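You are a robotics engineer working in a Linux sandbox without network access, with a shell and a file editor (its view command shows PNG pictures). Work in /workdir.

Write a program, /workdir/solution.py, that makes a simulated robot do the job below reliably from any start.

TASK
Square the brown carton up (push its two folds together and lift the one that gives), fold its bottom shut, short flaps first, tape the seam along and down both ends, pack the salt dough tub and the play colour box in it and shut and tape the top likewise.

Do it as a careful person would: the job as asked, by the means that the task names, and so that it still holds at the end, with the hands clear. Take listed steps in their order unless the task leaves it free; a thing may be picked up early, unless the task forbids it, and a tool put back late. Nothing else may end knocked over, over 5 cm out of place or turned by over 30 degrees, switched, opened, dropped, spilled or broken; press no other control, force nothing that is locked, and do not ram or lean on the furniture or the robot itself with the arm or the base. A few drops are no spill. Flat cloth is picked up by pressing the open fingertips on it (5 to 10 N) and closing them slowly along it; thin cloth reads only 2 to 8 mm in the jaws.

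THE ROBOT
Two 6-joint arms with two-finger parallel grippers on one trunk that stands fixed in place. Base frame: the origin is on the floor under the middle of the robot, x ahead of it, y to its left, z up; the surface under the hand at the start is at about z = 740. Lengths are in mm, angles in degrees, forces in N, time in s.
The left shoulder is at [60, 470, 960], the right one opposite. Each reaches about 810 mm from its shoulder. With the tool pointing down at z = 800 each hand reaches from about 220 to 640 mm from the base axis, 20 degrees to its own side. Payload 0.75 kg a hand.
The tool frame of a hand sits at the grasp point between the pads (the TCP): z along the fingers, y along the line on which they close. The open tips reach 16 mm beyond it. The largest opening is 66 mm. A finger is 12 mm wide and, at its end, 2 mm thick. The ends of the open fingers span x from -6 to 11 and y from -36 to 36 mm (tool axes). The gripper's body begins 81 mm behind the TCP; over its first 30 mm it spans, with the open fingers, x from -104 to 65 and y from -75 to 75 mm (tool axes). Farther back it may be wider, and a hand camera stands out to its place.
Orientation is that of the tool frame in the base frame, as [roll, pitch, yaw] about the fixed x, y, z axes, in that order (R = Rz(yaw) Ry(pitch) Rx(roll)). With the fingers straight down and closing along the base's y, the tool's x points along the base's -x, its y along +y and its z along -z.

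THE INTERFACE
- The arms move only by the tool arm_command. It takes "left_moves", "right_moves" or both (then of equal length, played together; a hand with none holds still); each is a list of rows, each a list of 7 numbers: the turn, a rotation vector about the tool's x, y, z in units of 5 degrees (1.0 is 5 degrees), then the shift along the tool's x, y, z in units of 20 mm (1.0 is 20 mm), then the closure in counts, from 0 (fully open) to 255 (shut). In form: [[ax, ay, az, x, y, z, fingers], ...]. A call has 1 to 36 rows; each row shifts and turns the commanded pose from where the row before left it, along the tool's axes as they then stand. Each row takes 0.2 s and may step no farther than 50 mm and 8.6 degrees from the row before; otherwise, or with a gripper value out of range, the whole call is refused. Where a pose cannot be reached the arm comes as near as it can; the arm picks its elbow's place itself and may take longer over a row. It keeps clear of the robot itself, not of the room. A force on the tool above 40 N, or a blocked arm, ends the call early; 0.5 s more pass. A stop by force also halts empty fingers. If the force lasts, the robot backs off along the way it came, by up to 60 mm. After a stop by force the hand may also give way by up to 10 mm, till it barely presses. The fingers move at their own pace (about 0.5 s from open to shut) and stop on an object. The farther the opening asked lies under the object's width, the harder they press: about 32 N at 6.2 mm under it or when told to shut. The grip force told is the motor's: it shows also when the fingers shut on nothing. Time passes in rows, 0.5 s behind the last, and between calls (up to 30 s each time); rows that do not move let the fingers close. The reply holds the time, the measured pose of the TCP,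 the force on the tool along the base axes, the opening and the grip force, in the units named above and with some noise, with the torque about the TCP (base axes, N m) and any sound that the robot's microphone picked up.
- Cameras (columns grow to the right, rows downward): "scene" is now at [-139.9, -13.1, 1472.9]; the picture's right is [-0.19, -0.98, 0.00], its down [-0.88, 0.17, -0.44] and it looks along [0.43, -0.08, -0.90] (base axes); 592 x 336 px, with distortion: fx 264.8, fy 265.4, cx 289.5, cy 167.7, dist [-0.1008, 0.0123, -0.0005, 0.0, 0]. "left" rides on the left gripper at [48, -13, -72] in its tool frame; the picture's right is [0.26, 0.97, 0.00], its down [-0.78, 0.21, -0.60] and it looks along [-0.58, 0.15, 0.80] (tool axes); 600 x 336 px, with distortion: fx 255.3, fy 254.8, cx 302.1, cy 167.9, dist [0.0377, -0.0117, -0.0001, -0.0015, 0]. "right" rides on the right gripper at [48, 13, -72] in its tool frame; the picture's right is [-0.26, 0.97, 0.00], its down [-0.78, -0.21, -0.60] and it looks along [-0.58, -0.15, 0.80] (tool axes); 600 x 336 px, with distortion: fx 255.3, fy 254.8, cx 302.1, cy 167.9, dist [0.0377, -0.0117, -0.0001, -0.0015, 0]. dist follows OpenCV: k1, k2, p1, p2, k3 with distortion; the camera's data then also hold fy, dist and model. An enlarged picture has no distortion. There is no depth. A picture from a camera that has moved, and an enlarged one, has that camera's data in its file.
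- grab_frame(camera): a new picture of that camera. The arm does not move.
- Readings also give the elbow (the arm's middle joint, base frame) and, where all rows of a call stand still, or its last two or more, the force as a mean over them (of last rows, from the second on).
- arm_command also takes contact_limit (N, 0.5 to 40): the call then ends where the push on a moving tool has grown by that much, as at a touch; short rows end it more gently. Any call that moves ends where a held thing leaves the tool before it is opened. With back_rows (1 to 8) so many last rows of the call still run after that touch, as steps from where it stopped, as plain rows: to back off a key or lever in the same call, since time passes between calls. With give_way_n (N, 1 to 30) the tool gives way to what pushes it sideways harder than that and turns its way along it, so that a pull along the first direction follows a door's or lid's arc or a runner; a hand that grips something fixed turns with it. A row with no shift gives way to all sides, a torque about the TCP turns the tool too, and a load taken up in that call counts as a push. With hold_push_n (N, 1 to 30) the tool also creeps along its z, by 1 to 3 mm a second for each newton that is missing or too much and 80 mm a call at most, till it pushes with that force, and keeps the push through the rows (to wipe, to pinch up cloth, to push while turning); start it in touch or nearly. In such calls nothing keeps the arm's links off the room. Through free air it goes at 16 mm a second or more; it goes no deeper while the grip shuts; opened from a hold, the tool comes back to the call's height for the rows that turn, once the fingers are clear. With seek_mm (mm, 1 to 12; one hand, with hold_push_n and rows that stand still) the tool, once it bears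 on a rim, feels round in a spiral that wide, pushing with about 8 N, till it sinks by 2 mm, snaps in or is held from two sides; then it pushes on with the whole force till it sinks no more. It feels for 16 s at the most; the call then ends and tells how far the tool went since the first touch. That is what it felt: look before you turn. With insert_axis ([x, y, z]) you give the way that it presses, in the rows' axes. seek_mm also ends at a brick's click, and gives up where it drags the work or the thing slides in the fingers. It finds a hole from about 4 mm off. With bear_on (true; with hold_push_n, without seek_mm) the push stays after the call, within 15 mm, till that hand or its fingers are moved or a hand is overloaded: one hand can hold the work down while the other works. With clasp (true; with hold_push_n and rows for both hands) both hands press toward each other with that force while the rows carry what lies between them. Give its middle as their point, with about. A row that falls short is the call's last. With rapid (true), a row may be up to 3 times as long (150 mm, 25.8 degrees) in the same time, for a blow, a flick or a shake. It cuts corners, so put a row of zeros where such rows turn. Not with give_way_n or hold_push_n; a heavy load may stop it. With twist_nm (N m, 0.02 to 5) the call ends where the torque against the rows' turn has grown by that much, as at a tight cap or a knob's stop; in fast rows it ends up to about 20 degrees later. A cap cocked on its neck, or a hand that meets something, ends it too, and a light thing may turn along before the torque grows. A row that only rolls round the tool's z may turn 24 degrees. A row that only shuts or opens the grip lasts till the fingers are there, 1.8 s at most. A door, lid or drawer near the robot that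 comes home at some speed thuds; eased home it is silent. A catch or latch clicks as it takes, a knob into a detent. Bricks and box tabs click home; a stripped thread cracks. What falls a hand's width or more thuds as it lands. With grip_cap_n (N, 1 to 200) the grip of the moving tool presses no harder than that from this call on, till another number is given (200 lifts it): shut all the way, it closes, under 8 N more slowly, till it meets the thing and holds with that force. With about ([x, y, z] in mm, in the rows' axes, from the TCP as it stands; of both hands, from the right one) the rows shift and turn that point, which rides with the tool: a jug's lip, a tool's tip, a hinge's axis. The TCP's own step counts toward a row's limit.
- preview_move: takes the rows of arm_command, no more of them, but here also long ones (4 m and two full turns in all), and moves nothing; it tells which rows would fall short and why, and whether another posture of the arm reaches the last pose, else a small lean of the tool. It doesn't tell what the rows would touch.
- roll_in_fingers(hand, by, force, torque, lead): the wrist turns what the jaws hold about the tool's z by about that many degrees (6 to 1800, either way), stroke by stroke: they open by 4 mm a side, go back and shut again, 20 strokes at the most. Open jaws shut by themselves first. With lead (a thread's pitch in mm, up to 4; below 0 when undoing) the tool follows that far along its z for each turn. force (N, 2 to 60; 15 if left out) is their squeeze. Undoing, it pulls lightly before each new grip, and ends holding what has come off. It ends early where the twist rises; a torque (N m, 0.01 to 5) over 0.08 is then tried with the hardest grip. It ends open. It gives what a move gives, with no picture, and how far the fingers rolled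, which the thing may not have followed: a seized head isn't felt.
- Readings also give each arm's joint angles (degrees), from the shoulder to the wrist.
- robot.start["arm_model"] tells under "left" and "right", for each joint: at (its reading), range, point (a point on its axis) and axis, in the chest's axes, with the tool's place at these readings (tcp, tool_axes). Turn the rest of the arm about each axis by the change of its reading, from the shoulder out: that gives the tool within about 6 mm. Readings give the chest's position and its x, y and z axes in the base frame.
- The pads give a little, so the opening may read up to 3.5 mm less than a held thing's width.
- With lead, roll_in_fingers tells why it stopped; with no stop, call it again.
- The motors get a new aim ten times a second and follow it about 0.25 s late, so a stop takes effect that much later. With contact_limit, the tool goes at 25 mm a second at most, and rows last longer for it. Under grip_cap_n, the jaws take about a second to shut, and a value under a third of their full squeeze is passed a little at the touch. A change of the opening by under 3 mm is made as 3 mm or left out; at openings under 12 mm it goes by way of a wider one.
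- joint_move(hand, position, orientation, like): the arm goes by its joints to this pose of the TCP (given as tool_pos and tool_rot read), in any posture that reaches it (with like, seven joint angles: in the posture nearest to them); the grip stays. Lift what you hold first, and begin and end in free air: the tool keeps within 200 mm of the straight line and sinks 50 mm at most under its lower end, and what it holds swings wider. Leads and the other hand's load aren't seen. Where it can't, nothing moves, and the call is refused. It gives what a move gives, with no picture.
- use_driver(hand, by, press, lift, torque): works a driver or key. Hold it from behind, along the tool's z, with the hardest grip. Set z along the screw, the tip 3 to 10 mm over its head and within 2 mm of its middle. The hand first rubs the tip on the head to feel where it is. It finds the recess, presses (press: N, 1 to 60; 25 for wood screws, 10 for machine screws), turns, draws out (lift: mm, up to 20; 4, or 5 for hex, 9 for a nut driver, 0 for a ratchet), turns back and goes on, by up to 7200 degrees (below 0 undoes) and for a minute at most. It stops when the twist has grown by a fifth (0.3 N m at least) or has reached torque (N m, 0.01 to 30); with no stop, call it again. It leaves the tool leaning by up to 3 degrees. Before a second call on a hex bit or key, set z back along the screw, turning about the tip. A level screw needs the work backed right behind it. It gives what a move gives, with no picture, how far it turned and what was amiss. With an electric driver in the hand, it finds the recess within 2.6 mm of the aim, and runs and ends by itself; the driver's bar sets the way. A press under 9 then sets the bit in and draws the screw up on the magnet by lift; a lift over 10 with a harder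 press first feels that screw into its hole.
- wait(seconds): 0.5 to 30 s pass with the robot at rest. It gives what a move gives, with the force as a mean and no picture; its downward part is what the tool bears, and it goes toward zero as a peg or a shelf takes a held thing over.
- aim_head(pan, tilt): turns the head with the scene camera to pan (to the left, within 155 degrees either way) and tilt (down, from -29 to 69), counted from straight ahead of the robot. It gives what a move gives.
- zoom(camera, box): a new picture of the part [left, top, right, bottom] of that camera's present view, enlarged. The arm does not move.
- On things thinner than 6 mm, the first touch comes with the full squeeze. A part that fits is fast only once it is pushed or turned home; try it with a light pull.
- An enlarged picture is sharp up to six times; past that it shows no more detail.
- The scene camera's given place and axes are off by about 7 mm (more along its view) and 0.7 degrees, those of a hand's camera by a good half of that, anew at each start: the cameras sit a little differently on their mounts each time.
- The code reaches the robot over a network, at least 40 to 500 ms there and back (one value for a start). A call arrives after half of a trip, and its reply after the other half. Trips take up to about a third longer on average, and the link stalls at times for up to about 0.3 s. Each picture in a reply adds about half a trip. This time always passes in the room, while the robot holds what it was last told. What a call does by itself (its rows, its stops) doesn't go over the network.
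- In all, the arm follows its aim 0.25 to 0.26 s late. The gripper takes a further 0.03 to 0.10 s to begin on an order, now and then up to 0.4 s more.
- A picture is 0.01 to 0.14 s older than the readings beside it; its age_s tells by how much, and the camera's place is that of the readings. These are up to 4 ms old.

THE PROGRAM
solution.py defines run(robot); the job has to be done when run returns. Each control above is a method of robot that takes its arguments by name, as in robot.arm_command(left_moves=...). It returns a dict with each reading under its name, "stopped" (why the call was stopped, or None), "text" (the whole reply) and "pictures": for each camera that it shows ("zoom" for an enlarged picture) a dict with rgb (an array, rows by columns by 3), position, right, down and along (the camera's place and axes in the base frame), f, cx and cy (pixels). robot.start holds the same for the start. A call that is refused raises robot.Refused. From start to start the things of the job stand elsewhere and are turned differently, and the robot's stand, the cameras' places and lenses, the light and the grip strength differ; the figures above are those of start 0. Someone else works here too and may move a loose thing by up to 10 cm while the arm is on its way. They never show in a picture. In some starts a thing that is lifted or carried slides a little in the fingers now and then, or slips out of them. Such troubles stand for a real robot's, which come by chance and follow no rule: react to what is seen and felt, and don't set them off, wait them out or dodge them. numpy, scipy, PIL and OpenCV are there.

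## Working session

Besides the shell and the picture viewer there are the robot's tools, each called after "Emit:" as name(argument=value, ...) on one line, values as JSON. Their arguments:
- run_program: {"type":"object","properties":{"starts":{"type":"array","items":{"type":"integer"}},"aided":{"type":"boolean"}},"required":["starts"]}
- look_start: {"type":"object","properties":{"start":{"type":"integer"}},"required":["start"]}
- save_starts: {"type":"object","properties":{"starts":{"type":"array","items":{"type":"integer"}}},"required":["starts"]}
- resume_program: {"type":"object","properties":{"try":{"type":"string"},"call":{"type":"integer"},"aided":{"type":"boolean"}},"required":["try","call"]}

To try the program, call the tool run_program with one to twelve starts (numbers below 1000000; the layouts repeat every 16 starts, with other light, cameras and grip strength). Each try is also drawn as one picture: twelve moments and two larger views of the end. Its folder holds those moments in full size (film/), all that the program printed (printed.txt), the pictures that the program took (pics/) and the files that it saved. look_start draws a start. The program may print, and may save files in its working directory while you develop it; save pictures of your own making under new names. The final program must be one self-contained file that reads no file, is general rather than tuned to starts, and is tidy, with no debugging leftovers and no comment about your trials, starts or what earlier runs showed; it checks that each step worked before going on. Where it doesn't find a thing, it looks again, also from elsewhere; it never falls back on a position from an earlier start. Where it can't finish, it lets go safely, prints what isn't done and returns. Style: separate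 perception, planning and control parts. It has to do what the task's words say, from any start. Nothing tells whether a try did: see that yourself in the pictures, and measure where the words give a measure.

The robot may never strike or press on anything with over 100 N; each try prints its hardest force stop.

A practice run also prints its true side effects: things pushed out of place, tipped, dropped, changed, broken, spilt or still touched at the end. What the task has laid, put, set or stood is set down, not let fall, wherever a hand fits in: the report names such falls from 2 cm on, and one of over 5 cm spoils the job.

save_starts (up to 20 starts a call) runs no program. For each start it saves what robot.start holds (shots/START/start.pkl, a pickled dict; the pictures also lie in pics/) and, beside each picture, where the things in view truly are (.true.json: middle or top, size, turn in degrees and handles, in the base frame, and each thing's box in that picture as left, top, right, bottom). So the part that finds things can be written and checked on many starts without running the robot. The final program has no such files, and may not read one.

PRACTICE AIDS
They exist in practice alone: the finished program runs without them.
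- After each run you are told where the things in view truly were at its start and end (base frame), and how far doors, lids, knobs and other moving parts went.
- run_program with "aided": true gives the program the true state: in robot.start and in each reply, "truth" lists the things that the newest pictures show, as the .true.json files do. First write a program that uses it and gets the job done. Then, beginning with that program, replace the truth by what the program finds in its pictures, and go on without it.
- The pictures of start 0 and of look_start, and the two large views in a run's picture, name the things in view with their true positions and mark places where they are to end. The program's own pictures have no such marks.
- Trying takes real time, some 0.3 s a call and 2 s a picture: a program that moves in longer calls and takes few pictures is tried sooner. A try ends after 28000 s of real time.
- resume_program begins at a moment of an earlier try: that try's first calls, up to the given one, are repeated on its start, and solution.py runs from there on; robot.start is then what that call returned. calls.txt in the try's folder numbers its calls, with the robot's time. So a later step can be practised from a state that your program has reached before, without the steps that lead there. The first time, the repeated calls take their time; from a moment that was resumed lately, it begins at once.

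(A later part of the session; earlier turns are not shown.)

```bash
cd /workdir; cat src/e_sight.py src/c_calibration.py
```

```text
# ======================================================================== perception: colours and outlines

PALETTE = {'table': (0, 0), 'grey': (0.13, -0.08), 'card': (0.36, -0.47), 'roll': (0.56, -0.92),
           'yellow': (0.22, -0.98), 'red': (1.2, -0.25), 'purple': (0.52, 0.57), 'blue': (-0.63, 0.55)}
ZONES = {'left': block((220, -100, TABLE), (700, 480, TABLE)), 'middle': block((180, -440, TABLE), (740, 220, TABLE)),
         'right': block((220, -760, TABLE), (720, -180, TABLE))}
BEHIND = block((480, -340, TABLE), (800, 120, TABLE + 60))


def tint(rgb):
    """Red and blue against green, and brightness, all as logarithms."""
    light = np.log(np.asarray(rgb, np.float32) + 4)
    return np.stack([light[..., 0] - light[..., 1], light[..., 2] - light[..., 1], light.max(-1)], -1)


def tints(view, table):
    """The tint of each pixel against that of the table."""
    return tint(cv2.GaussianBlur(view.rgb.astype(np.float32), (0, 0), 0.9)) - table


def table_tint(views):
    """The tint of the table top, which is the bluest of what fills much of it."""
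    grid = np.stack(np.meshgrid(np.arange(290, 500, 6), np.arange(-450, 450, 6), TABLE), -1).reshape(-1, 3)
    samples = []
    for view in views:
        pixels = view.project(grid).round().astype(int)
        pixels = pixels[(pixels >= 0).all(1) & (pixels < view.size).all(1)]
        samples.append(tint(cv2.blur(view.rgb, (3, 3))[pixels[:, 1], pixels[:, 0]]))
    samples = np.vstack(samples)
    samples = samples[samples[:, 2] > np.percentile(samples[:, 2], 90) - 0.45]
    blueness = samples[:, 1] - samples[:, 0]
    return np.median(samples[blueness > np.percentile(blueness, 85) - 0.1], axis=0)


class Evidence:
    """For each pixel of a view, how far it speaks for (1) or against (-1) a thing of some colours being there."""

    def __init__(self, view, table, colours, neutral=()):
        seen = tints(view, table)
        distance = {name: np.hypot(seen[..., 0] - u, seen[..., 1] - v) for name, (u, v) in PALETTE.items()}
        nearest = lambda names: np.min([distance[name] for name in names], axis=0)
        own, other = nearest(colours), nearest([name for name in PALETTE if name not in colours])
        self.view, self.weights = view, np.clip(2 * (other - own) / (other + own), -1, 1)
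        self.weights[(seen[..., 2] < -0.55) & (nearest(('grey', 'table')) < np.minimum(own, 0.25))] = 0
        if neutral:
            self.weights[nearest(neutral) <= np.minimum(own, other)] = 0

    def outline(self, solids):
        """The weights round the solids' outline, and a mask of the outline within them."""
        corners = [self.view.project(solid) for solid in solids]
        low = np.clip(np.floor(np.vstack(corners).min(0)), 0, self.view.size - 1).astype(int)
        high = np.clip(np.ceil(np.vstack(corners).max(0)), 0, self.view.size - 1).astype(int) + 1
        window = self.weights[low[1]:high[1], low[0]:high[0]]
        mask = np.zeros(window.shape, np.uint8)
        for points in corners:
            hull = cv2.convexHull(np.clip((points - low) * 16, -1e5, 1e5).round().astype(np.int32))
            cv2.fillConvexPoly(mask, hull, 1, cv2.LINE_8, 4)
        return window, mask.view(bool)

    def score(self, solids):
        window, mask = self.outline(solids)
        return float(window[mask].sum())

    def share(self, solids):
        """The shares of the solids' outline that speak for and against them."""
        window, mask = self.outline(solids)
        inside = window[mask] if mask.any() else np.zeros(1)
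        return float((inside > 0.2).mean()), float((inside < -0.2).mean())

    def fill_print(self, size, near=None):
        """Take no notice of specks of other colours, up to this size in mm."""
        point = self.view.at_height(self.view.size / 2, TABLE)[0] if near is None else near
        distance = (point - self.view.pose.p) @ self.view.pose.R[:, 2]
        width = 2 * int(size * self.view.focal[0] / np.clip(distance, 90, 1000) / 2) + 3
        self.weights = cv2.morphologyEx(self.weights, cv2.MORPH_CLOSE,
                                        cv2.getStructuringElement(cv2.MORPH_ELLIPSE, (width, width)))

    def overrule(self, solids, weight):
        window, mask = self.outline(solids)
        window[mask] = weight

    def discount(self, backdrop):
        """Take no notice of the colour where an earlier view from the same place showed it already."""
        mapping = backdrop.view.matrix() @ backdrop.view.pose.R.T @ self.view.pose.R @ np.linalg.inv(self.view.matrix())
        before = cv2.warpPerspective(cv2.dilate(backdrop.weights, np.ones((3, 3))), mapping, self.weights.shape[::-1],
                                     flags=cv2.WARP_INVERSE_MAP | cv2.INTER_LINEAR, borderValue=-1)
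        self.weights[(before > -0.2) & (self.weights > 0)] = 0

    def blobs(self, z, least_area):
        """Where the patches of the colour lie, if they are at height z and as large as that (in mm2)."""
        count, _, stats, centres = cv2.connectedComponentsWithStats((self.weights > 0.3).astype(np.uint8))
        places = self.view.at_height(centres[1:], z) if count > 1 else np.zeros((0, 3))
        areas = stats[1:, cv2.CC_STAT_AREA] * (np.linalg.norm(places - self.view.pose.p, axis=1) / self.view.focal[0]) ** 2
        return places[areas > least_area]


def best_fit(score, starts, steps, rounds=2):
    """The values near the best of the starts that score the highest."""
    values, steps = np.array(max(starts, key=score), float), np.asarray(steps, float)
    for size in 0.4 ** np.arange(rounds):
        simplex = np.vstack([np.zeros(len(steps)), np.eye(len(steps))]) * size
        values = values + steps * minimize(
            lambda change: -score(values + steps * change), simplex[0], method='Nelder-Mead',
            options=dict(initial_simplex=simplex - size / 3, xatol=0.02, fatol=1e9, adaptive=len(steps) > 3)).x
    return values


def locate(thing, view, table, near=None):
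    """The likeliest place of a thing on the table in one view, and whether it truly shows there."""
    evidence = Evidence(view, table, thing.colours)
    if thing.printed:
        evidence.fill_print(22, near and near(0, 0, BOX_SIZE[2]))
    count = 3 if thing.symmetry else 2
    marks = lambda values: placed(upright(*values), thing.marks)
    if near is None:
        starts = [(*(place - about_z(yaw) @ thing.anchor)[:2], yaw)[:count]
                  for place in evidence.blobs(TABLE + thing.anchor[2], 800) if 150 < place[0] < 750
                  for yaw in (np.arange(-0.5, 0.5, 1 / 24) * thing.symmetry if thing.symmetry else [0])]
    else:
        starts = [(*near.p[:2], heading(near))[:count]]
    if not starts:
        return None, False
    values = best_fit(lambda values: evidence.score(marks(values)), starts, [12, 12, 8][:count], rounds=3)
    shown, against = evidence.share(marks(values))
    return upright(*values), shown > 0.45 and against < 0.22


def held_gun(view, table, tool, hold):
    """The tool's pose in the frame of the gun that it holds, starting from a guess; None if no gun shows there."""
    red, whole = Evidence(view, table, ['red']), Evidence(view, table, ['red', 'roll', 'card'])
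    changed = lambda values: hold.turned(values[0] * Y, GUN_HANDLE) + values[1] * X
    parts = lambda values, solids: placed(tool * changed(values).inverse(), solids)
    score = lambda values: red.score(parts(values, GUN_RED)) + whole.score(parts(values, GUN_RED + GUN_ROLL + GUN_TAPE))
    values = best_fit(score, list(product(range(-20, 21, 5), range(-45, 16, 10))), (6, 10), 3)
    shown, against = whole.share(parts(values, GUN_ROLL + GUN_TAPE))
    return changed(values) if shown > 0.6 and against < 0.15 else None


class TableMap:
    """Where things other than the job's own stand on the table, where its near edge is and where the leaflets begin."""

    CELL, CORNER, SHAPE = 4.0, vec(100, -760), (175, 350)

    def __init__(self, views, table, own_solids):
        grid = np.moveaxis(np.indices(self.SHAPE), 0, -1) * self.CELL + self.CORNER
        taken = np.ones(self.SHAPE, np.uint8)
        for view in views:
            seen = tints(view, table)
            own = np.zeros(seen.shape[:2], np.uint8)
            for solid in own_solids:
                cv2.fillConvexPoly(own, cv2.convexHull(view.project(solid).round().astype(np.int32)), 1)
            bare = (np.hypot(seen[..., 0], seen[..., 1]) < 0.075) & (seen[..., 2] > -0.85)
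            bare |= cv2.dilate(own, np.ones((13, 13), np.uint8)) > 0
            pixels = view.project(np.dstack([grid, np.full(self.SHAPE, TABLE)])).round().astype(int)
            shown = (pixels >= 0).all(-1) & (pixels < view.size).all(-1)
            taken[shown] = ~bare[pixels[shown, 1], pixels[shown, 0]]
        taken = cv2.morphologyEx(taken, cv2.MORPH_OPEN, np.ones((3, 3), np.uint8))
        x, y = grid[:, 0, 0], grid[0, :, 1]
        self.edge = float(np.percentile(x[np.argmin(taken[:, abs(y) < 300], axis=0)], 70))
        taken[x < self.edge + 16] = 0
        boards = cv2.morphologyEx(cv2.morphologyEx(taken, cv2.MORPH_CLOSE, np.ones((5, 5), np.uint8)), cv2.MORPH_OPEN,
                                  np.ones((20, 40), np.uint8)) * (x[:, None] > 440)
        self.taken, self.back_line = taken, np.where(boards.any(0), x[np.argmax(boards, axis=0)], x[-1])

    def cells(self, points):
        index = np.round((np.asarray(points)[..., :2] - self.CORNER) / self.CELL).astype(int)
        return np.clip(index, 0, np.array(self.SHAPE) - 1)

    def back(self, low, high):
        """The nearest x at which a leaflet begins between two values of y."""
        first, last = self.cells([(0, low), (0, high)])[:, 1]
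        return float(self.back_line[first:last + 1].min())


# ======================================================================== perception: looking

class Eyes:
    """Takes pictures and finds the job's things in them."""

    def __init__(self, rig):
        self.rig, self.calibration, self.tints = rig, Calibration(), {}
        self.overview = self.backdrop = None

    def shot(self, camera, box=None):
        """The camera's name, its picture as the robot tells it, and the told joint angles of its arm."""
        if box is None:
            picture = self.rig.call('grab_frame', camera=camera)['pictures'][camera]
        else:
            picture = self.rig.call('zoom', camera=camera, box=[int(v) for v in box])['pictures']['zoom']
        arm = self.rig.arms.get(camera)
        return camera, View(picture), arm and arm.measured_joints() - arm.zero

    def corrected(self, shot):
        camera, view, q = shot
        view = copy(view)
        view.pose = self.calibration.camera(camera, view.pose, q)
        return view

    def calibrate(self, shots):
        """Learn the joints' zeros, the cameras' places and the colour of the light. False if too little was seen."""
        sightings = self.calibration.fit(shots)
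        for camera in ('scene', *HANDS):
            chosen = [i for i, shot in enumerate(shots) if shot[0] == camera]
            if sightings[chosen].sum() < 100:
                return False
            self.tints[camera] = table_tint([self.corrected(shots[i]) for i in chosen])
        self.overview = self.view('scene')
        return True

    def view(self, camera):
        return self.corrected(self.shot(camera))

    def zoom(self, solids, margin=12):
        """An enlarged view from the head that takes in these solids."""
        pixels, size = self.overview.project(np.vstack(solids)), self.overview.size
        scale = np.clip(((np.ptp(pixels, axis=0) + 2 * margin) / size).max(), 1 / 6, 1)
        low = np.clip((pixels.min(0) + pixels.max(0) - size * scale) / 2, 0, size * (1 - scale))
        return self.corrected(self.shot('scene', [*low, *(low + size * scale)]))

    def find(self, thing, camera='scene', near=None):
        """Where a thing stands on the table; None if this camera does not show it."""
        table = self.tints[camera]
        if camera != 'scene':
            place, shows = locate(thing, self.view(camera), table, near)
            return place if shows else None
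        for zone in [None] * (near is not None) + sorted(ZONES, key=lambda name: name != thing.zone):
            place = locate(thing, self.zoom([ZONES[zone]], 0), table)[0] if zone else near
            if place is not None:
                place, shows = locate(thing, self.zoom(placed(place, thing.body)), table, place)
                if shows:
                    return place
        return None

    def fit(self, shape, starts, steps, colours=('card',), neutral=()):
        """The values of a shape that fit the head's view the best; None if the shape does not show."""
        view = self.zoom([solid for start in starts for solid in shape(*start)], 22)
        evidence = Evidence(view, self.tints['scene'], colours, neutral)
        evidence.discount(self.backdrop)
        values = best_fit(lambda values: evidence.score(shape(*values)), starts, steps, rounds=3)
        shown, against = evidence.share(shape(*values))
        return values if shown > 0.45 and against < 0.12 else None

    def tube(self, near):
        """The place of the lying carton and the angle that its walls are raised by."""
        shape = lambda x, y, yaw, angle: placed(upright(x, y, yaw), lying_tube(np.clip(angle, 0, 135)))
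        starts = [(near.p[0], near.p[1] + dy, heading(near), angle) for dy in range(-60, 61, 20) for angle in range(2, 120, 11)]
        values = self.fit(shape, starts, (12, 12, 6, 10))
        return (None, None) if values is None else (upright(*values[:3]), np.clip(values[3], 0, 135))

    def carton(self, near, upper, lower):
        """The place of the standing carton's middle, with its upper and lower flaps at these angles."""
        place = lambda x, y, yaw: upright(x, y, yaw, TABLE + (LID if lower == SHUT_END else RIM))
        starts = [(near.p[0] + dx, near.p[1] + dy, heading(near) + yaw, 0)
                  for dx, dy, yaw in product((-25, 0, 25), (-25, 0, 25), (-15, 0, 15))]
        values = self.fit(lambda x, y, yaw, skew: placed(place(x, y, yaw), carton_parts(upper, lower, np.clip(skew, -9, 9))),
                          starts, (12, 12, 6, 4), ('card', 'roll'), ('yellow', 'purple'))
        return None if values is None else place(*values[:3])

    def gun_hold(self, tool, guess):
        """The pose of the tool in the frame of the gun that hangs from it."""
        return held_gun(self.zoom(placed(tool * guess.inverse(), GUN_RED + GUN_TAPE), 22), self.tints['scene'], tool, guess)

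    def note_backdrop(self, table_map):
        """Remember where the leaflets behind the work are printed in the carton's colour."""
        self.backdrop = Evidence(self.zoom([BEHIND], 0), self.tints['scene'], ['card'])
        self.backdrop.overrule([block((0, -900, TABLE), (table_map.back(-250, 0) + 4, 900, TABLE))], -1)

    def table_map(self, places):
        own = [solid for thing, place in places.items() for solid in placed(place, thing.body)]
        views = [self.view('scene')] + [self.zoom([ZONES[zone]], 0) for zone in ('middle', 'left')]
        return TableMap(views, self.tints['scene'], own)


# ======================================================================== perception: cameras

class View:
    """A picture and the camera that took it."""

    def __init__(self, picture):
        self.rgb = np.ascontiguousarray(picture['rgb'])
        self.pose = Pose(picture['position'], np.column_stack([picture[k] for k in ('right', 'down', 'along')]))
        self.focal = vec(picture['f'], picture.get('fy', picture['f']))
        self.centre = vec(picture['cx'], picture['cy'])
        self.distortion = np.array(picture.get('dist', np.zeros(5)), float)
        self.size = vec(*self.rgb.shape[1::-1])

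    def matrix(self):
        return np.array([[self.focal[0], 0, self.centre[0]], [0, self.focal[1], self.centre[1]], [0, 0, 1]])

    def rays(self, pixels):
        """Unit rays through pixels, in the camera's axes."""
        flat = cv2.undistortPointsIter(np.reshape(pixels, (-1, 1, 2)).astype(float), self.matrix(), self.distortion,
                                       None, None, (cv2.TERM_CRITERIA_COUNT, 20, 0)).reshape(-1, 2)
        rays = np.column_stack([flat, np.ones(len(flat))])
        return rays / np.linalg.norm(rays, axis=1, keepdims=True)

    def project(self, points):
        local = (np.asarray(points, float) - self.pose.p) @ self.pose.R
        flat = local[..., :2] / np.maximum(local[..., 2:], 1e-6)
        r2 = np.minimum((flat ** 2).sum(-1, keepdims=True), 3.0)
        k1, k2, p1, p2 = self.distortion[:4]
        bent = flat * (1 + k1 * r2 + k2 * r2 ** 2 + 2 * (flat @ vec(p2, p1))[..., None]) + r2 * vec(p2, p1)
        return bent * self.focal + self.centre

    def at_height(self, pixels, z):
        """The points at height z that show at these pixels."""
        rays = self.rays(pixels) @ self.pose.R.T
        return self.pose.p + rays * ((z - self.pose.p[2]) / rays[:, 2:])


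class Calibration:
    """Zero errors of the arms' joints and of the cameras' mounts, from pictures of the same things."""

    SPREAD = np.r_[np.tile([1.5, 0.5, 0.5, 3, 2, 3, 2.5, 2.5, 2.5, 0.3, 0.3, 0.3], 2), 4, 4, 7, 0.5, 0.5, 0.5]

    def __init__(self):
        self.values = np.zeros(len(self.SPREAD))

    def joints(self, hand, values=None):
        start = 12 * HANDS.index(hand)
        return (self.values if values is None else values)[start:start + 6]

    def camera(self, name, told, q, values=None):
        """The true pose of a camera from its told pose and the told joint angles of its arm."""
        values = self.values if values is None else values
        if name == 'scene':
            return told * Pose(values[24:27], turn(values[27:30]))
        mount = values[12 * HANDS.index(name) + 6:][:6]
        return (forward(name, q + self.joints(name, values))[0] * forward(name, q)[0].inverse()
                * told * Pose(mount[:3], turn(mount[3:])))

    def fit(self, shots):
        """Fit to shots of (camera, view, joint angles). Gives how many good sightings each shot has."""
        owner, rays, pixel, pairs = self.matches(shots)

        def lines(values, chosen):
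            poses = [self.camera(name, view.pose, q, values) for name, view, q in shots]
            origins, turns = np.array([p.p for p in poses]), np.array([p.R for p in poses])
            return origins[owner[chosen]], np.einsum('nij,nj->ni', turns[owner[chosen]], rays[chosen])

        def misses(values, chosen, track):
            return triangulate(*lines(values, chosen), track, pixel[chosen])

        def adjust(chosen, track, scale):
            for _ in range(4):
                miss = misses(self.values, chosen, track)[1]
                size = np.sqrt(np.bincount(track, (miss ** 2).sum(1)) / np.bincount(track))[track]
                weight = np.repeat(1 / (scale * (1 + (size / scale) ** 2)), 3)
                steps = np.eye(len(self.values)) * self.SPREAD * 1e-3
                slope = np.column_stack([(misses(self.values + s, chosen, track)[1] - miss).ravel() * 1e3 for s in steps])
                A, b = slope * weight[:, None], miss.ravel() * weight
                self.values = self.values - self.SPREAD * np.linalg.solve(
                    A.T @ A + np.eye(len(self.values)), A.T @ b + self.values / self.SPREAD)

        for scale in (16, 8, 4, 2, 1, 0.6):
            points, miss = misses(self.values, pairs.ravel(), np.repeat(np.arange(len(pairs)), 2))
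            good = ((np.linalg.norm(miss, axis=1).reshape(-1, 2).max(1) < 2.5 * scale)
                    & (points > (150, -900, 650)).all(1) & (points < (1100, 900, 1150)).all(1))
            if good.sum() < 20:
                return np.zeros(len(shots), int)
            adjust(pairs[good].ravel(), np.repeat(np.arange(good.sum()), 2), scale)
        links = coo_matrix((np.ones(good.sum()), pairs[good].T), shape=(len(owner),) * 2)
        chosen = np.unique(pairs[good])
        group = connected_components(links, directed=False)[1]
        for limit in (6, 3, 1.5):
            track = np.unique(group[chosen], return_inverse=True)[1]
            chosen = chosen[np.linalg.norm(misses(self.values, chosen, track)[1], axis=1) < limit]
            chosen = chosen[np.bincount(group[chosen])[group[chosen]] > 1]
            adjust(chosen, np.unique(group[chosen], return_inverse=True)[1], limit / 2.5)
        return np.bincount(owner[chosen], minlength=len(shots))

    @staticmethod
    def matches(shots):
        """Features of all shots: whose they are, their rays, a pixel's angle, and the pairs that look alike."""
        sift = cv2.SIFT_create(900, contrastThreshold=0.02)
        greys = [cv2.cvtColor(view.rgb, cv2.COLOR_RGB2GRAY) for _, view, _ in shots]
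        owner, rays, pixel, marks = [], [], [], []
        for i, (name, view, _) in enumerate(shots):
            mask = None
            if name != 'scene':
                lightest = np.max([g for g, shot in zip(greys, shots) if shot[0] == name], axis=0)
                fingers = lightest < 0.55 * np.percentile(lightest, 80)
                mask = 1 - cv2.dilate(fingers.astype(np.uint8), np.ones((13, 13), np.uint8))
            keys, looks = sift.detectAndCompute(greys[i], mask)
            if len(keys) > 1:
                marks.append((len(owner), name, np.sqrt(looks / looks.sum(1, keepdims=True))))
                owner += [i] * len(keys)
                rays += list(view.rays([key.pt for key in keys]))
                pixel += [max(1, key.size / 6) / view.focal[0] for key in keys]
        pairs = [np.zeros((0, 2), int)]
        for (first, one, a), (second, other, b) in combinations(marks, 2):
            if not one == other == 'scene':
                distance = np.sqrt(np.maximum(2 - 2 * a @ b.T, 0))
                rows, best, nearest = np.arange(len(a)), distance.argmin(1), np.partition(distance, 1, axis=1)
                sure = (nearest[:, 0] < 0.8 * nearest[:, 1]) & (distance.argmin(0)[best] == rows)
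                pairs.append(np.column_stack([first + rows[sure], second + best[sure]]))
        return np.array(owner), np.array(rays), np.array(pixel), np.vstack(pairs)


def triangulate(origins, directions, track, pixel):
    """The point nearest to the lines of each track, and by how many pixels each line misses it."""
    across = np.eye(3) - directions[:, :, None] * directions[:, None, :]
    distance = np.full(len(track), 500.0)
    for _ in range(2):
        weighted = across / ((distance * pixel) ** 2)[:, None, None]
        A, b = np.zeros((track.max() + 1, 3, 3)), np.zeros((track.max() + 1, 3))
        np.add.at(A, track, weighted)
        np.add.at(b, track, np.einsum('nij,nj->ni', weighted, origins))
        points = np.linalg.solve(A + 1e-9 * np.eye(3), b[..., None])[..., 0]
        distance = np.maximum(np.einsum('ni,ni->n', points[track] - origins, directions), 100)
    return points, np.einsum('nij,nj->ni', across, points[track] - origins) / (distance * pixel)[:, None]
```

```bash
cd /workdir; cat dev/b.sh dev/dbg2.py dev/hooks.py dev/x_pack.py; echo ------; cat /tmp/x.py; echo -----; cat /tmp/fl.py; cat dev/l.sh dev/m.sh; cat dev/ed.py
```

```text
#!/bin/bash
# build the debugging version: b.sh ["run-prefixes" ck|- -] [until]; an experiment(job) or extra hooks may be given in $X (a file)
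cd /workdir; st=""; if [ -n "$1" ] && [ "$1" != - ]; then for p in $1; do for d in runs/$p*; do [ -f $d/ck_$2.txt ] || continue; read n s < $d/ck_$2.txt; st="$st $s"; echo -n "$(basename $d):$n  "; done; done; echo; fi
{ cat src/a_base.py src/d_things.py src/c_calibration.py src/e_sight.py $(ls src/f_*.py 2>/dev/null) src/g_plan.py src/b_control.py src/h_job.py dev/dbg2.py dev/hooks.py $X; echo "STATE='$st'.split()"; echo "UNTIL=${3:-None}"; } > solution.py; python3 -m pyflakes solution.py 2>/dev/null | grep -v "unable to detect\|redefinition\|imported but"; python3 -m py_compile solution.py


# ---- debugging layer (development only)
import pickle as _pk, base64 as _b64, zlib as _zl, time as _time, traceback as _tb, sys as _sys
np.set_printoptions(precision=1,suppress=True,linewidth=200)
LOG=open('log.txt','w'); TRUTH={}; D=dict(calls=0,clock=0,n=0,job=None)
def log(*a): print(*a,file=LOG,flush=True)
_call=Rig.call
def _logged(self,name,**kw):
    D['calls']+=1
    r=_call(self,name,**kw); D['clock']=r.get('clock',D['clock'])
    for t in r.get('truth') or []: TRUTH[t['name']]=t
    tch=r.get('stopped') and "row's line" in r['stopped'] and any(_sys._getframe(k).f_code.co_name=='touch' for k in range(2,7))
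    notes=[l[:130] for l in r['text'].split('\n') if l and not l.startswith(('left_','right_','clock','chest','head','right joints','left joints','stops so far')) and name not in('zoom','grab_frame') and not tch]
    if notes: log('   !',D['calls'],_where(),*notes)
    return r
Rig.call=_logged
def _where():
    f=_sys._getframe(1)
    while f and not(isinstance(f.f_locals.get('self'),Job) and not f.f_code.co_name.startswith(('_','<'))): f=f.f_back
    return f and f'{f.f_code.co_name}:{f.f_lineno}'
def show(arm,tag='',F=None,t=TIP):
    F=F or Pose()
    log(f"{D['calls']} {tag} {arm.hand[0]}",F.inverse()(arm.point(t)),'err',F.R.T@(arm.point(t)-arm.aim(t)),'F',F.R.T@arm.force,'op',arm.opening)
def carton(tag=''):
    c=TRUTH.get('brown carton')
    log('   T',tag,c and (c['centre'],c['yaw'],c['tilt']),' '.join(''.join(w[0] for w in n.split()[2:])+'=%.0f'%t['now'] for n,t in sorted(TRUTH.items()) if 'now' in t and 'carton' in n and abs(t['now'])>.6 and 'back wall' not in n and 'right wall' not in n))
def draw(v,solids,img=None,col=(0,255,0)):
    img=v.rgb[:,:,::-1].copy() if img is None else img
    for s in solids: cv2.polylines(img,[cv2.convexHull((np.clip(v.project(s),-3e3,3e3)*16).round().astype(np.int32))],True,col,1,cv2.LINE_AA,4)
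    return img
def keep(name,img):
    cv2.imwrite(f"{D['calls']:04d}_{name}.png",img)
def peek(name,P,r=170):
    """a debugging picture round a point"""
    v=D['job'].eyes.zoom([block(np.array(P)-r*.7,np.array(P)+r*.7)],0); keep(name,v.rgb[:,:,::-1]); carton(name); return v
def wrap_fn(name,after):
    f=globals()[name]
    def g(*a,**k):
        r=f(*a,**k); after(r,*a,**k); return r
    globals()[name]=g
def _located(r,thing,view,table,near=None):
    if r[0] is None: return log('   locate',thing.name,'none')
    if near is None and view.pose.p[2]>1400: return
    t=TRUTH.get('red tape gun' if thing is GUN else thing.name); e=''
    if t: e=vec(*(r[0].p[:2]-t['centre'][:2]),wrap(heading(r[0])-t['yaw']-90*(thing is FLAT_CARTON),thing.symmetry or 1e-3))
    log(f"   {D['calls']} see {thing.name.split()[-1]} {'S' if view.pose.p[2]>1400 else 'H'}",vec(*r[0].p[:2],heading(r[0])),'' if r[1] else 'NO','err',e)
    keep(thing.name.split()[-1],draw(view,placed(r[0],thing.marks)))
wrap_fn('locate',_located)
def _pack(o,memo):
    if isinstance(o,Thing): return ('@thing',[k for k,v in globals().items() if v is o][0])
    if type(o).__name__ in globals() and type(o) is globals()[type(o).__name__] and hasattr(o,'__dict__') and type(o).__module__==Job.__module__:
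        if id(o) in memo: return ('@ref',id(o))
        memo.add(id(o)); return ('@obj',type(o).__name__,id(o),{k:_pack(v,memo) for k,v in o.__dict__.items() if k not in('robot','reply','readings')})
    if isinstance(o,dict): return ('@dict',[(_pack(k,memo),_pack(v,memo)) for k,v in o.items()])
    if isinstance(o,(list,tuple)): return ('@seq',isinstance(o,list),[_pack(v,memo) for v in o])
    return ('@raw',o)
def _unpack(p,memo):
    if p[0]=='@thing': return globals()[p[1]]
    if p[0]=='@ref': return memo[p[1]]
    if p[0]=='@obj':
        o=memo[p[2]]=object.__new__(globals()[p[1]])
        for k,v in p[3].items(): setattr(o,k,_unpack(v,memo))
        return o
    if p[0]=='@dict': return {_unpack(k,memo):_unpack(v,memo) for k,v in p[1]}
    if p[0]=='@seq': r=[_unpack(v,memo) for v in p[2]]; return r if p[1] else tuple(r)
    return p[1]
def checkpoint(name,index):
    D['job'].rig.call('wait',seconds=.5); D['job'].stamp=D['clock']
    open(f'ck_{name}.txt','w').write(f"{D['calls']} "+_b64.b64encode(_zl.compress(_pk.dumps((_pack(D['job'],set()),index,D['calls'],TRUTH)))).decode())
    log(f"== ck {name} call {D['calls']} t={D['clock']:.0f}")
def run(robot):
    index=0
    if STATE:
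        S=[_pk.loads(_zl.decompress(_b64.b64decode(s))) for s in STATE]
        p,index,D['calls'],T=min(S,key=lambda s:abs(s[0][3].get('stamp',(0,0))[1]-robot.start.get('clock',0))); TRUTH.update(T)
        job=_unpack(p,{}); job.rig.robot=robot; job.rig.reply=job.rig.readings=robot.start
    else: job=Job(robot)
    D['job']=job
    for t in robot.start.get('truth') or []: TRUTH[t['name']]=t
    try:
        if 'experiment' in globals(): experiment(job)
        else:
            for i,(name,step) in list(enumerate(job.steps()))[index:UNTIL]:
                step(); checkpoint(str(i+1),i+1)
        log('DONE',D['clock'])
    except Exception as e:
        log('CRASH',repr(e)[:300],[(f.name,f.lineno) for f in _tb.extract_tb(e.__traceback__) if f.filename.endswith('solution.py')][1:])
        try: keep('crash',job.eyes.view('scene').rgb[:,:,::-1]); carton('crash')
        except Exception: pass

_fit=Eyes.fit
def _fit2(self,shape,starts,steps,*a,**k):
    z=self.zoom; got=[]
    self.zoom=lambda *aa:(got.append(z(*aa)),got[-1])[1]
    try: r=_fit(self,shape,starts,steps,*a,**k)
    finally: del self.zoom
    name=_sys._getframe(1).f_code.co_name
    _pk.dump(_pack((got[0],self.tints,self.backdrop,dict(TRUTH),r),set()),open(f"{D['calls']:04d}_{name}.pkl",'wb'))
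    keep(name,draw(got[0],[] if r is None else shape(*r))); log(f"   {D['calls']} fit {name}",r,truebox()); carton()
    return r
Eyes.fit=_fit2
def truebox():
    if 'brown carton' not in TRUTH: return ''
    t=TRUTH['brown carton']
    if t['tilt']<45: return 'true',vec(*t['centre'][:2],wrap(t['yaw']+90,180))
    B=true_box(); return 'true',vec(*B.p,heading(B))
def true_box():
    T=lambda n:np.array(TRUTH['brown carton '+n]['centre'] if n else TRUTH['brown carton']['centre'])
    yaw=TRUTH['brown carton']['yaw']; a=vec(cosd(yaw),sind(yaw),0); a*=np.sign(a[1])
    b=np.cross(Z,a); f=T('')
    ins=np.array([t['centre'] for n,t in TRUTH.items() if n.endswith(' wall')]).mean(0); side=np.sign((ins-f)@b)
    return Pose(f+side*b*71.75,np.column_stack([a,b,Z]))
TRACE=set(); FRAME=[None]
_play=Rig.play
def _play2(self,moments,**k):
    r=_play(self,moments,**k); w=_where()
    if w and w.split(':')[0] in TRACE:
        F=FRAME[0] or Pose(); s=f"{D['calls']} :{w.split(':')[1]}"
        for a in moments[0]: s+=f" {a.hand[0].upper()}{F.inverse()(a.point()).round().astype(int)} e{(F.R.T@(a.point()-a.aim(TIP))).round().astype(int)} F{(F.R.T@a.force).round().astype(int)}"
        if 'truth' in self.reply: s+=' '+brief()
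        log(' '.join(s.split()).replace('[ ','['))
    return r
Rig.play=_play2
def brief():
    b=truebox(); return (str(b[1].round().astype(int)) if b else '')+' '+' '.join(''.join(w[0] for w in n.split()[2:])+'=%.0f'%t['now'] for n,t in sorted(TRUTH.items()) if 'now' in t and 'carton' in n and abs(t['now'])>2.5 and 'back wall' not in n and 'right wall' not in n)+(' tilt%d'%TRUTH['brown carton']['tilt'] if TRUTH['brown carton']['tilt'] not in(0,90) else '')
def true_gun(arm):
    g=TRUTH['red tape gun']; c=np.array(g['centre']); h=np.array(g['handles'][0])
    best=None
    for s in (1,-1):
        y=arm.pose.R[:,1]*s; x=unit(c-h); x=unit(x-y*(x@y)); R0=np.column_stack([x,y,np.cross(x,y)])
        def res(w):
            R=turn(w)@R0
            return np.r_[R@vec(-93,-18,0)-(h-c),np.degrees(np.arccos(np.clip(R[2,2],-1,1)))-g['tilt'],(R[:,1]-y)*3]
        r=least_squares(res,np.zeros(3)+.01)
        if best is None or r.cost<best[0]: best=(r.cost,turn(r.x)@R0)
    return Pose(c,best[1])
def holdstr(H):
    z=H.R[:,2]; return f"tip{H(TIP).round()} beta {np.degrees(np.arctan2(z[0],-z[2])):.0f} play {np.degrees(np.arcsin(H.R[0,1])):.0f} twist {np.degrees(np.arcsin(H.R[2,1])):.0f}"
def gunlog(tag=''):
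    arm=D['job'].right; G=true_gun(arm); log('   G',tag,holdstr(G.inverse()*arm.pose),'op',arm.opening,'q',arm.q.round()); return G
def dump(name,v):
    _pk.dump(_pack((v,D['job'].eyes.tints,D['job'].right.pose,dict(TRUTH),None),set()),open(f"{D['calls']:04d}_{name}.pkl",'wb'))
def _hg(r,view,table,tool,hold):
    keep('held',draw(view,placed(tool*(r or hold).inverse(),GUN_RED+GUN_ROLL+GUN_TAPE))); log('   held',r and holdstr(r))
    if 'red tape gun' in TRUTH: gunlog('true')
wrap_fn('held_gun',_hg)
ROLLPICS=[None]
_roll=Job.roll
def _roll2(self,a,z,l,fa=0,fd=0,**k):
    r=_roll(self,a,z,l,fa,fd,**k); R=self.right; F=self.felt(R); heard='heard' in self.rig.reply['text'] and self.rig.reply['text'].split('heard')[1][2:6]
    if ROLLPICS[0] is not None:
        s=f"{D['calls']} aim{vec(a,z,l,fa,fd).round()} est{F.inverse()((R.pose*self.hold.inverse())(ROLLER)).round()} F{(F.R.T@R.force).round()} {heard or ''}"
        lvl=ROLLPICS[0](a,z,l)
        if lvl:
            if lvl>1: v=self.eyes.zoom([block(F(min(max(a,-70),70),0,50)-60,F(min(max(a,-70),70),0,50)+60)],0); keep('r',v.rgb[:,:,::-1])
            v=self.eyes.view('scene')
            if 'red tape gun' in TRUTH:
                G=true_gun(R); B=true_box(); s+=f" | true{B.inverse()(G(ROLLER)).round()} lean {np.degrees(np.arcsin(-G.R[:,0]@B.R[:,0])):.0f} side {np.degrees(np.arcsin(-G.R[:,0]@B.R[:,1])):.0f} box{(F.inverse()*B).p.round()} {heading(B):.0f}"
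        log(' '.join(s.split()).replace('[ ','[').replace('.]',']').replace('. ',' '))
    return r
Job.roll=_roll2
_pack0=Job.pack
def _pack1(self,thing):
    self.places.pop(FLAT_CARTON,None); FRAME[0]=self.carton
    _pack0(self,thing); peek('packed',self.carton.p+40*Z,150)
    B=true_box(); t=TRUTH.get(thing.name); log('   in carton',t and (B.inverse()(t['centre']),t['yaw'],t['tilt'])); FRAME[0]=None
Job.pack=_pack1
_tape0=Job.tape
def _tape1(self):
    _tape0(self); peek('taped',self.carton.p+20*Z,130)
Job.tape=_tape1
def brief():
    b=truebox(); return (str(b[1].round().astype(int)) if b else '')+' '+' '.join(''.join(w[0] for w in n.split()[2:])+'=%.0f'%t['now'] for n,t in sorted(TRUTH.items()) if 'now' in t and 'carton' in n and abs(t['now'])>2.5 and abs(t['now']-90)>3)+' t%d'%TRUTH['brown carton']['tilt']
------
_pack0=Job.pack
def _pack1(self,thing):
    self.places.pop(FLAT_CARTON,None); FRAME[0]=self.carton
    _pack0(self,thing); peek('packed',self.carton.p+40*Z,150)
    B=true_box(); t=TRUTH.get(thing.name); log('   in carton',t and (B.inverse()(t['centre']),t['yaw'],t['tilt'])); FRAME[0]=None
Job.pack=_pack1
_tape0=Job.tape
def _tape1(self):
    _tape0(self); peek('taped',self.carton.p+20*Z,130)
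Job.tape=_tape1
def brief():
    b=truebox(); return (str(b[1].round().astype(int)) if b else '')+' '+' '.join(''.join(w[0] for w in n.split()[2:])+'=%.0f'%t['now'] for n,t in sorted(TRUTH.items()) if 'now' in t and 'carton' in n and abs(t['now'])>2.5 and abs(t['now']-90)>3)+' t%d'%TRUTH['brown carton']['tilt']
TRACE.update({'clasp_at','pack','set_down'})
-----
exec(open('/workdir/dev/offline.py').read())
for xs,xp in ((350,345),(328,332),(368,375)):
  for name,route in (('flip',flipping_route(upright(xs,-115,135,859-15),upright(xp,30,90,791+15))),('shift',shifting_route(upright(xp,30,90,791+15),upright(xs,-115,135,791+15)))):
    Q={h:np.array([inverse(h,clasper(h,m,t,r)) for m,t,r in route]) for h in HANDS}
    print(name,xs,*[f"{h} margin {min(joint_margin(h,clasper(h,m,t,r)) for m,t,r in route):.0f} jump {abs(np.diff(Q[h],axis=0)).max():.0f} low {min(placed(clasper(h,m,t,r),[hand_corners(40)])[0][:12*2,2].min() for m,t,r in route):.0f}" for h in HANDS])
for m,t,r in flipping_route(upright(350,-115,135,859-15),upright(345,30,90,791+15))[:9]: print(inverse('left',clasper('left',m,t,r)).round(),end=' ')
print()
for m,t,r in shifting_route(upright(345,30,90,791+15),upright(350,-115,135,791+15)): print(inverse('left',clasper('left',m,t,r)).round(),end=' ')
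#!/bin/bash
# logs of the last call's runs; l.sh [grep-v pattern]
cd /workdir; n=$(ls runs|tail -1|cut -c1-3); for d in runs/${n}_*; do echo "# $d"; grep -v -E "${1:-^zzz}" $d/log.txt | cut -c1-170 | tail -${N:-150}; done
#!/bin/bash
# montage of the last call's runs: m.sh cols scale globs...
cd /workdir; n=${R:-$(ls runs|tail -1|cut -c1-3)}; c=$1; s=$2; shift 2; python3 -c "import cv2,numpy as np; cv2.imwrite('view/m.png',np.zeros((8,8,3),'uint8'))"
f=$(for d in runs/${n}*; do for g in "$@"; do ls $d/$g.png 2>/dev/null; done | sort -u; done | tail -${K:-24}); [ -n "$f" ] && python3 dev/mont.py view/m.png $c $s $f; true
def sub(f,a,b,n=1):
    f='/workdir/'+f; s=open(f).read(); assert s.count(a)>=1,(f,a); open(f,'w').write(s.replace(a,b) if n==0 else s.replace(a,b,n))
def between(f,a,b,new):
    """replace from the first a up to (not including) the next b"""
    f='/workdir/'+f; s=open(f).read(); i=s.index(a); j=len(s) if b is None else s.index(b,i+len(a)); open(f,'w').write(s[:i]+new+s[j:])
```

```bash
cd /workdir; cat runs/106_start0/log.txt | cut -c1-190 | head -40; cat dev/offline.py; ls runs/106_start0
```

```text
   317 fit carton [ 342.8 -116.6  137.1    5.3] ('true', array([ 348.8, -114.4,  859. ,  136. ]))
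   T  ([299.0, -166.0, 859.0], -44.0, 90) bbf=90 btf=1 fbf=90 ftf=1 lbf=90 lw=88 rbf=90
319 :1657 L[236 -17 877] e[-1 -1 0] F[0 -2 4] R[452 -215 878] e[0 -1 4] F[2 0 3] [349 -114 859 136] t90
320 :1657 L[244 -23 861] e[-1 -1 5] F[-2 7 3] R[444 -209 858] e[-1 -1 4] F[2 1 3] [349 -114 859 136] t90
322 :1657 L[254 -32 856] e[-2 1 0] F[-6 13 3] R[436 -198 856] e[2 0 1] F[16 2 -4] [348 -115 859 136] t90
323 :1657 L[255 -33 856] e[-1 -1 0] F[-8 14 5] R[436 -198 856] e[2 0 1] F[17 -1 -3] [348 -115 859 136] t90
324 :1657 L[255 -33 856] e[0 -1 0] F[-10 12 3] R[435 -198 856] e[2 0 2] F[7 -8 -3] [348 -115 859 136] t90
325 :1657 L[259 -29 869] e[3 3 -7] F[-7 7 -8] R[436 -196 874] e[3 1 0] F[8 -8 -4] [351 -113 874 135] t90
326 :1657 L[274 -11 883] e[1 3 -5] F[-2 -2 -3] R[413 -211 880] e[-1 0 -2] F[15 -5 -3] [346 -110 884 123] t90
327 :1657 L[297 5 890] e[2 4 -6] F[1 0 -4] R[391 -219 888] e[-2 0 -2] F[12 -4 -3] [347 -105 891 111] t90
328 :1657 L[322 14 900] e[4 3 -4] F[-7 16 0] R[369 -224 897] e[-2 1 -1] F[10 -8 -2] [349 -102 901 99] t90
329 :1657 L[337 17 904] e[-5 0 -7] F[-9 16 0] R[349 -226 906] e[2 -2 0] F[10 -7 -1] [346 -100 907 92] t90
330 :1657 L[341 36 909] e[-6 0 -10] F[7 3 -2] R[346 -201 910] e[1 -2 -1] F[3 -8 3] [347 -78 915 90] t89
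331 :1657 L[348 54 919] e[-2 1 -9] F[0 10 4] R[345 -175 916] e[-1 -1 -2] F[1 -9 4] [351 -58 925 88] t89
332 :1657 L[332 58 931] e[-17 -10 -6] F[1 -2 4] R[334 -138 928] e[-12 11 0] F[-2 -2 4] [339 -38 859 90] t90
333 :1657 L[342 67 928] e[-8 -2 -9] F[2 0 2] R[339 -142 928] e[-7 7 0] F[-1 1 4] [339 -38 859 90] t90
334 :1657 L[346 88 934] e[-3 2 -7] F[5 -5 -4] R[347 -167 932] e[1 0 -1] F[6 3 -5] [339 -38 859 90] t90
335 :1657 L[347 127 960] e[1 1 -2] F[-2 2 -5] R[347 -206 962] e[0 1 1] F[0 -1 -6] [339 -38 859 90] t90
CRASH Failed('lost') [('flip', 1695)]
   T crash ([267.0, -38.0, 859.0], -90.0, 90) bbf=90 btf=1 fbf=90 ftf=1 lbf=90 lw=88 rbf=90
import pickle,sys,time,glob,os
for f in ('a_base','d_things','c_calibration','e_sight','g_plan'): exec(open(f'/workdir/src/{f}.py').read())
np.set_printoptions(precision=1,suppress=True,linewidth=220)
DS=sorted(glob.glob('/workdir/runs/07[12]_*'),key=lambda d:int(d.split('start')[1]))
def load(d,name='cal'):
    out=pickle.load(open(d+'/views.pkl','rb')); extra,T=pickle.load(open(d+'/extra.pkl','rb')); c=Calibration(); c.values=np.load(d+f'/{name}.npy')
    V={'full':[],'scene':[],'left':[],'right':[]}
    for n,rd,pic,tr in out+[('scene',None,p,None) for p in extra.values()]:
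        v=View(pic); v.pose=c.camera('scene' if n=='full' else n,v.pose,None if rd is None else inverse(n,Pose(rd[0],rd[1]),rd[2])); V[n].append(v)
    return V,T,c
def flat_truth(T):
    if 'brown carton' in T: t=T['brown carton']; return vec(*t['centre'][:2],t['yaw']+90)
    t=T['brown carton inside']; a=t['yaw']+90; return vec(*(vec(*t['top'][:2])+42*vec(cosd(a),sind(a))),a)
def draw(v,solids,img=None,col=(0,255,0)):
    img=v.rgb[:,:,::-1].copy() if img is None else img
    for s in solids: cv2.polylines(img,[cv2.convexHull((v.project(s)*16).round().astype(np.int32))],True,col,1,cv2.LINE_AA,4)
    return img
def sheet(imgs,cols,scale=1,out='/workdir/view/m.png'):
    imgs=[cv2.resize(i,(int(600*scale),int(336*scale)),interpolation=cv2.INTER_AREA) for i in imgs]
    while len(imgs)%cols: imgs.append(imgs[0]*0)
    cv2.imwrite(out,np.vstack([np.hstack(imgs[i:i+cols]) for i in range(0,len(imgs),cols)]))
0317_carton.pkl
0317_carton.png
0338_crash.png
calls.txt
film
film.png
log.txt
pics
printed.txt
solution.py
```

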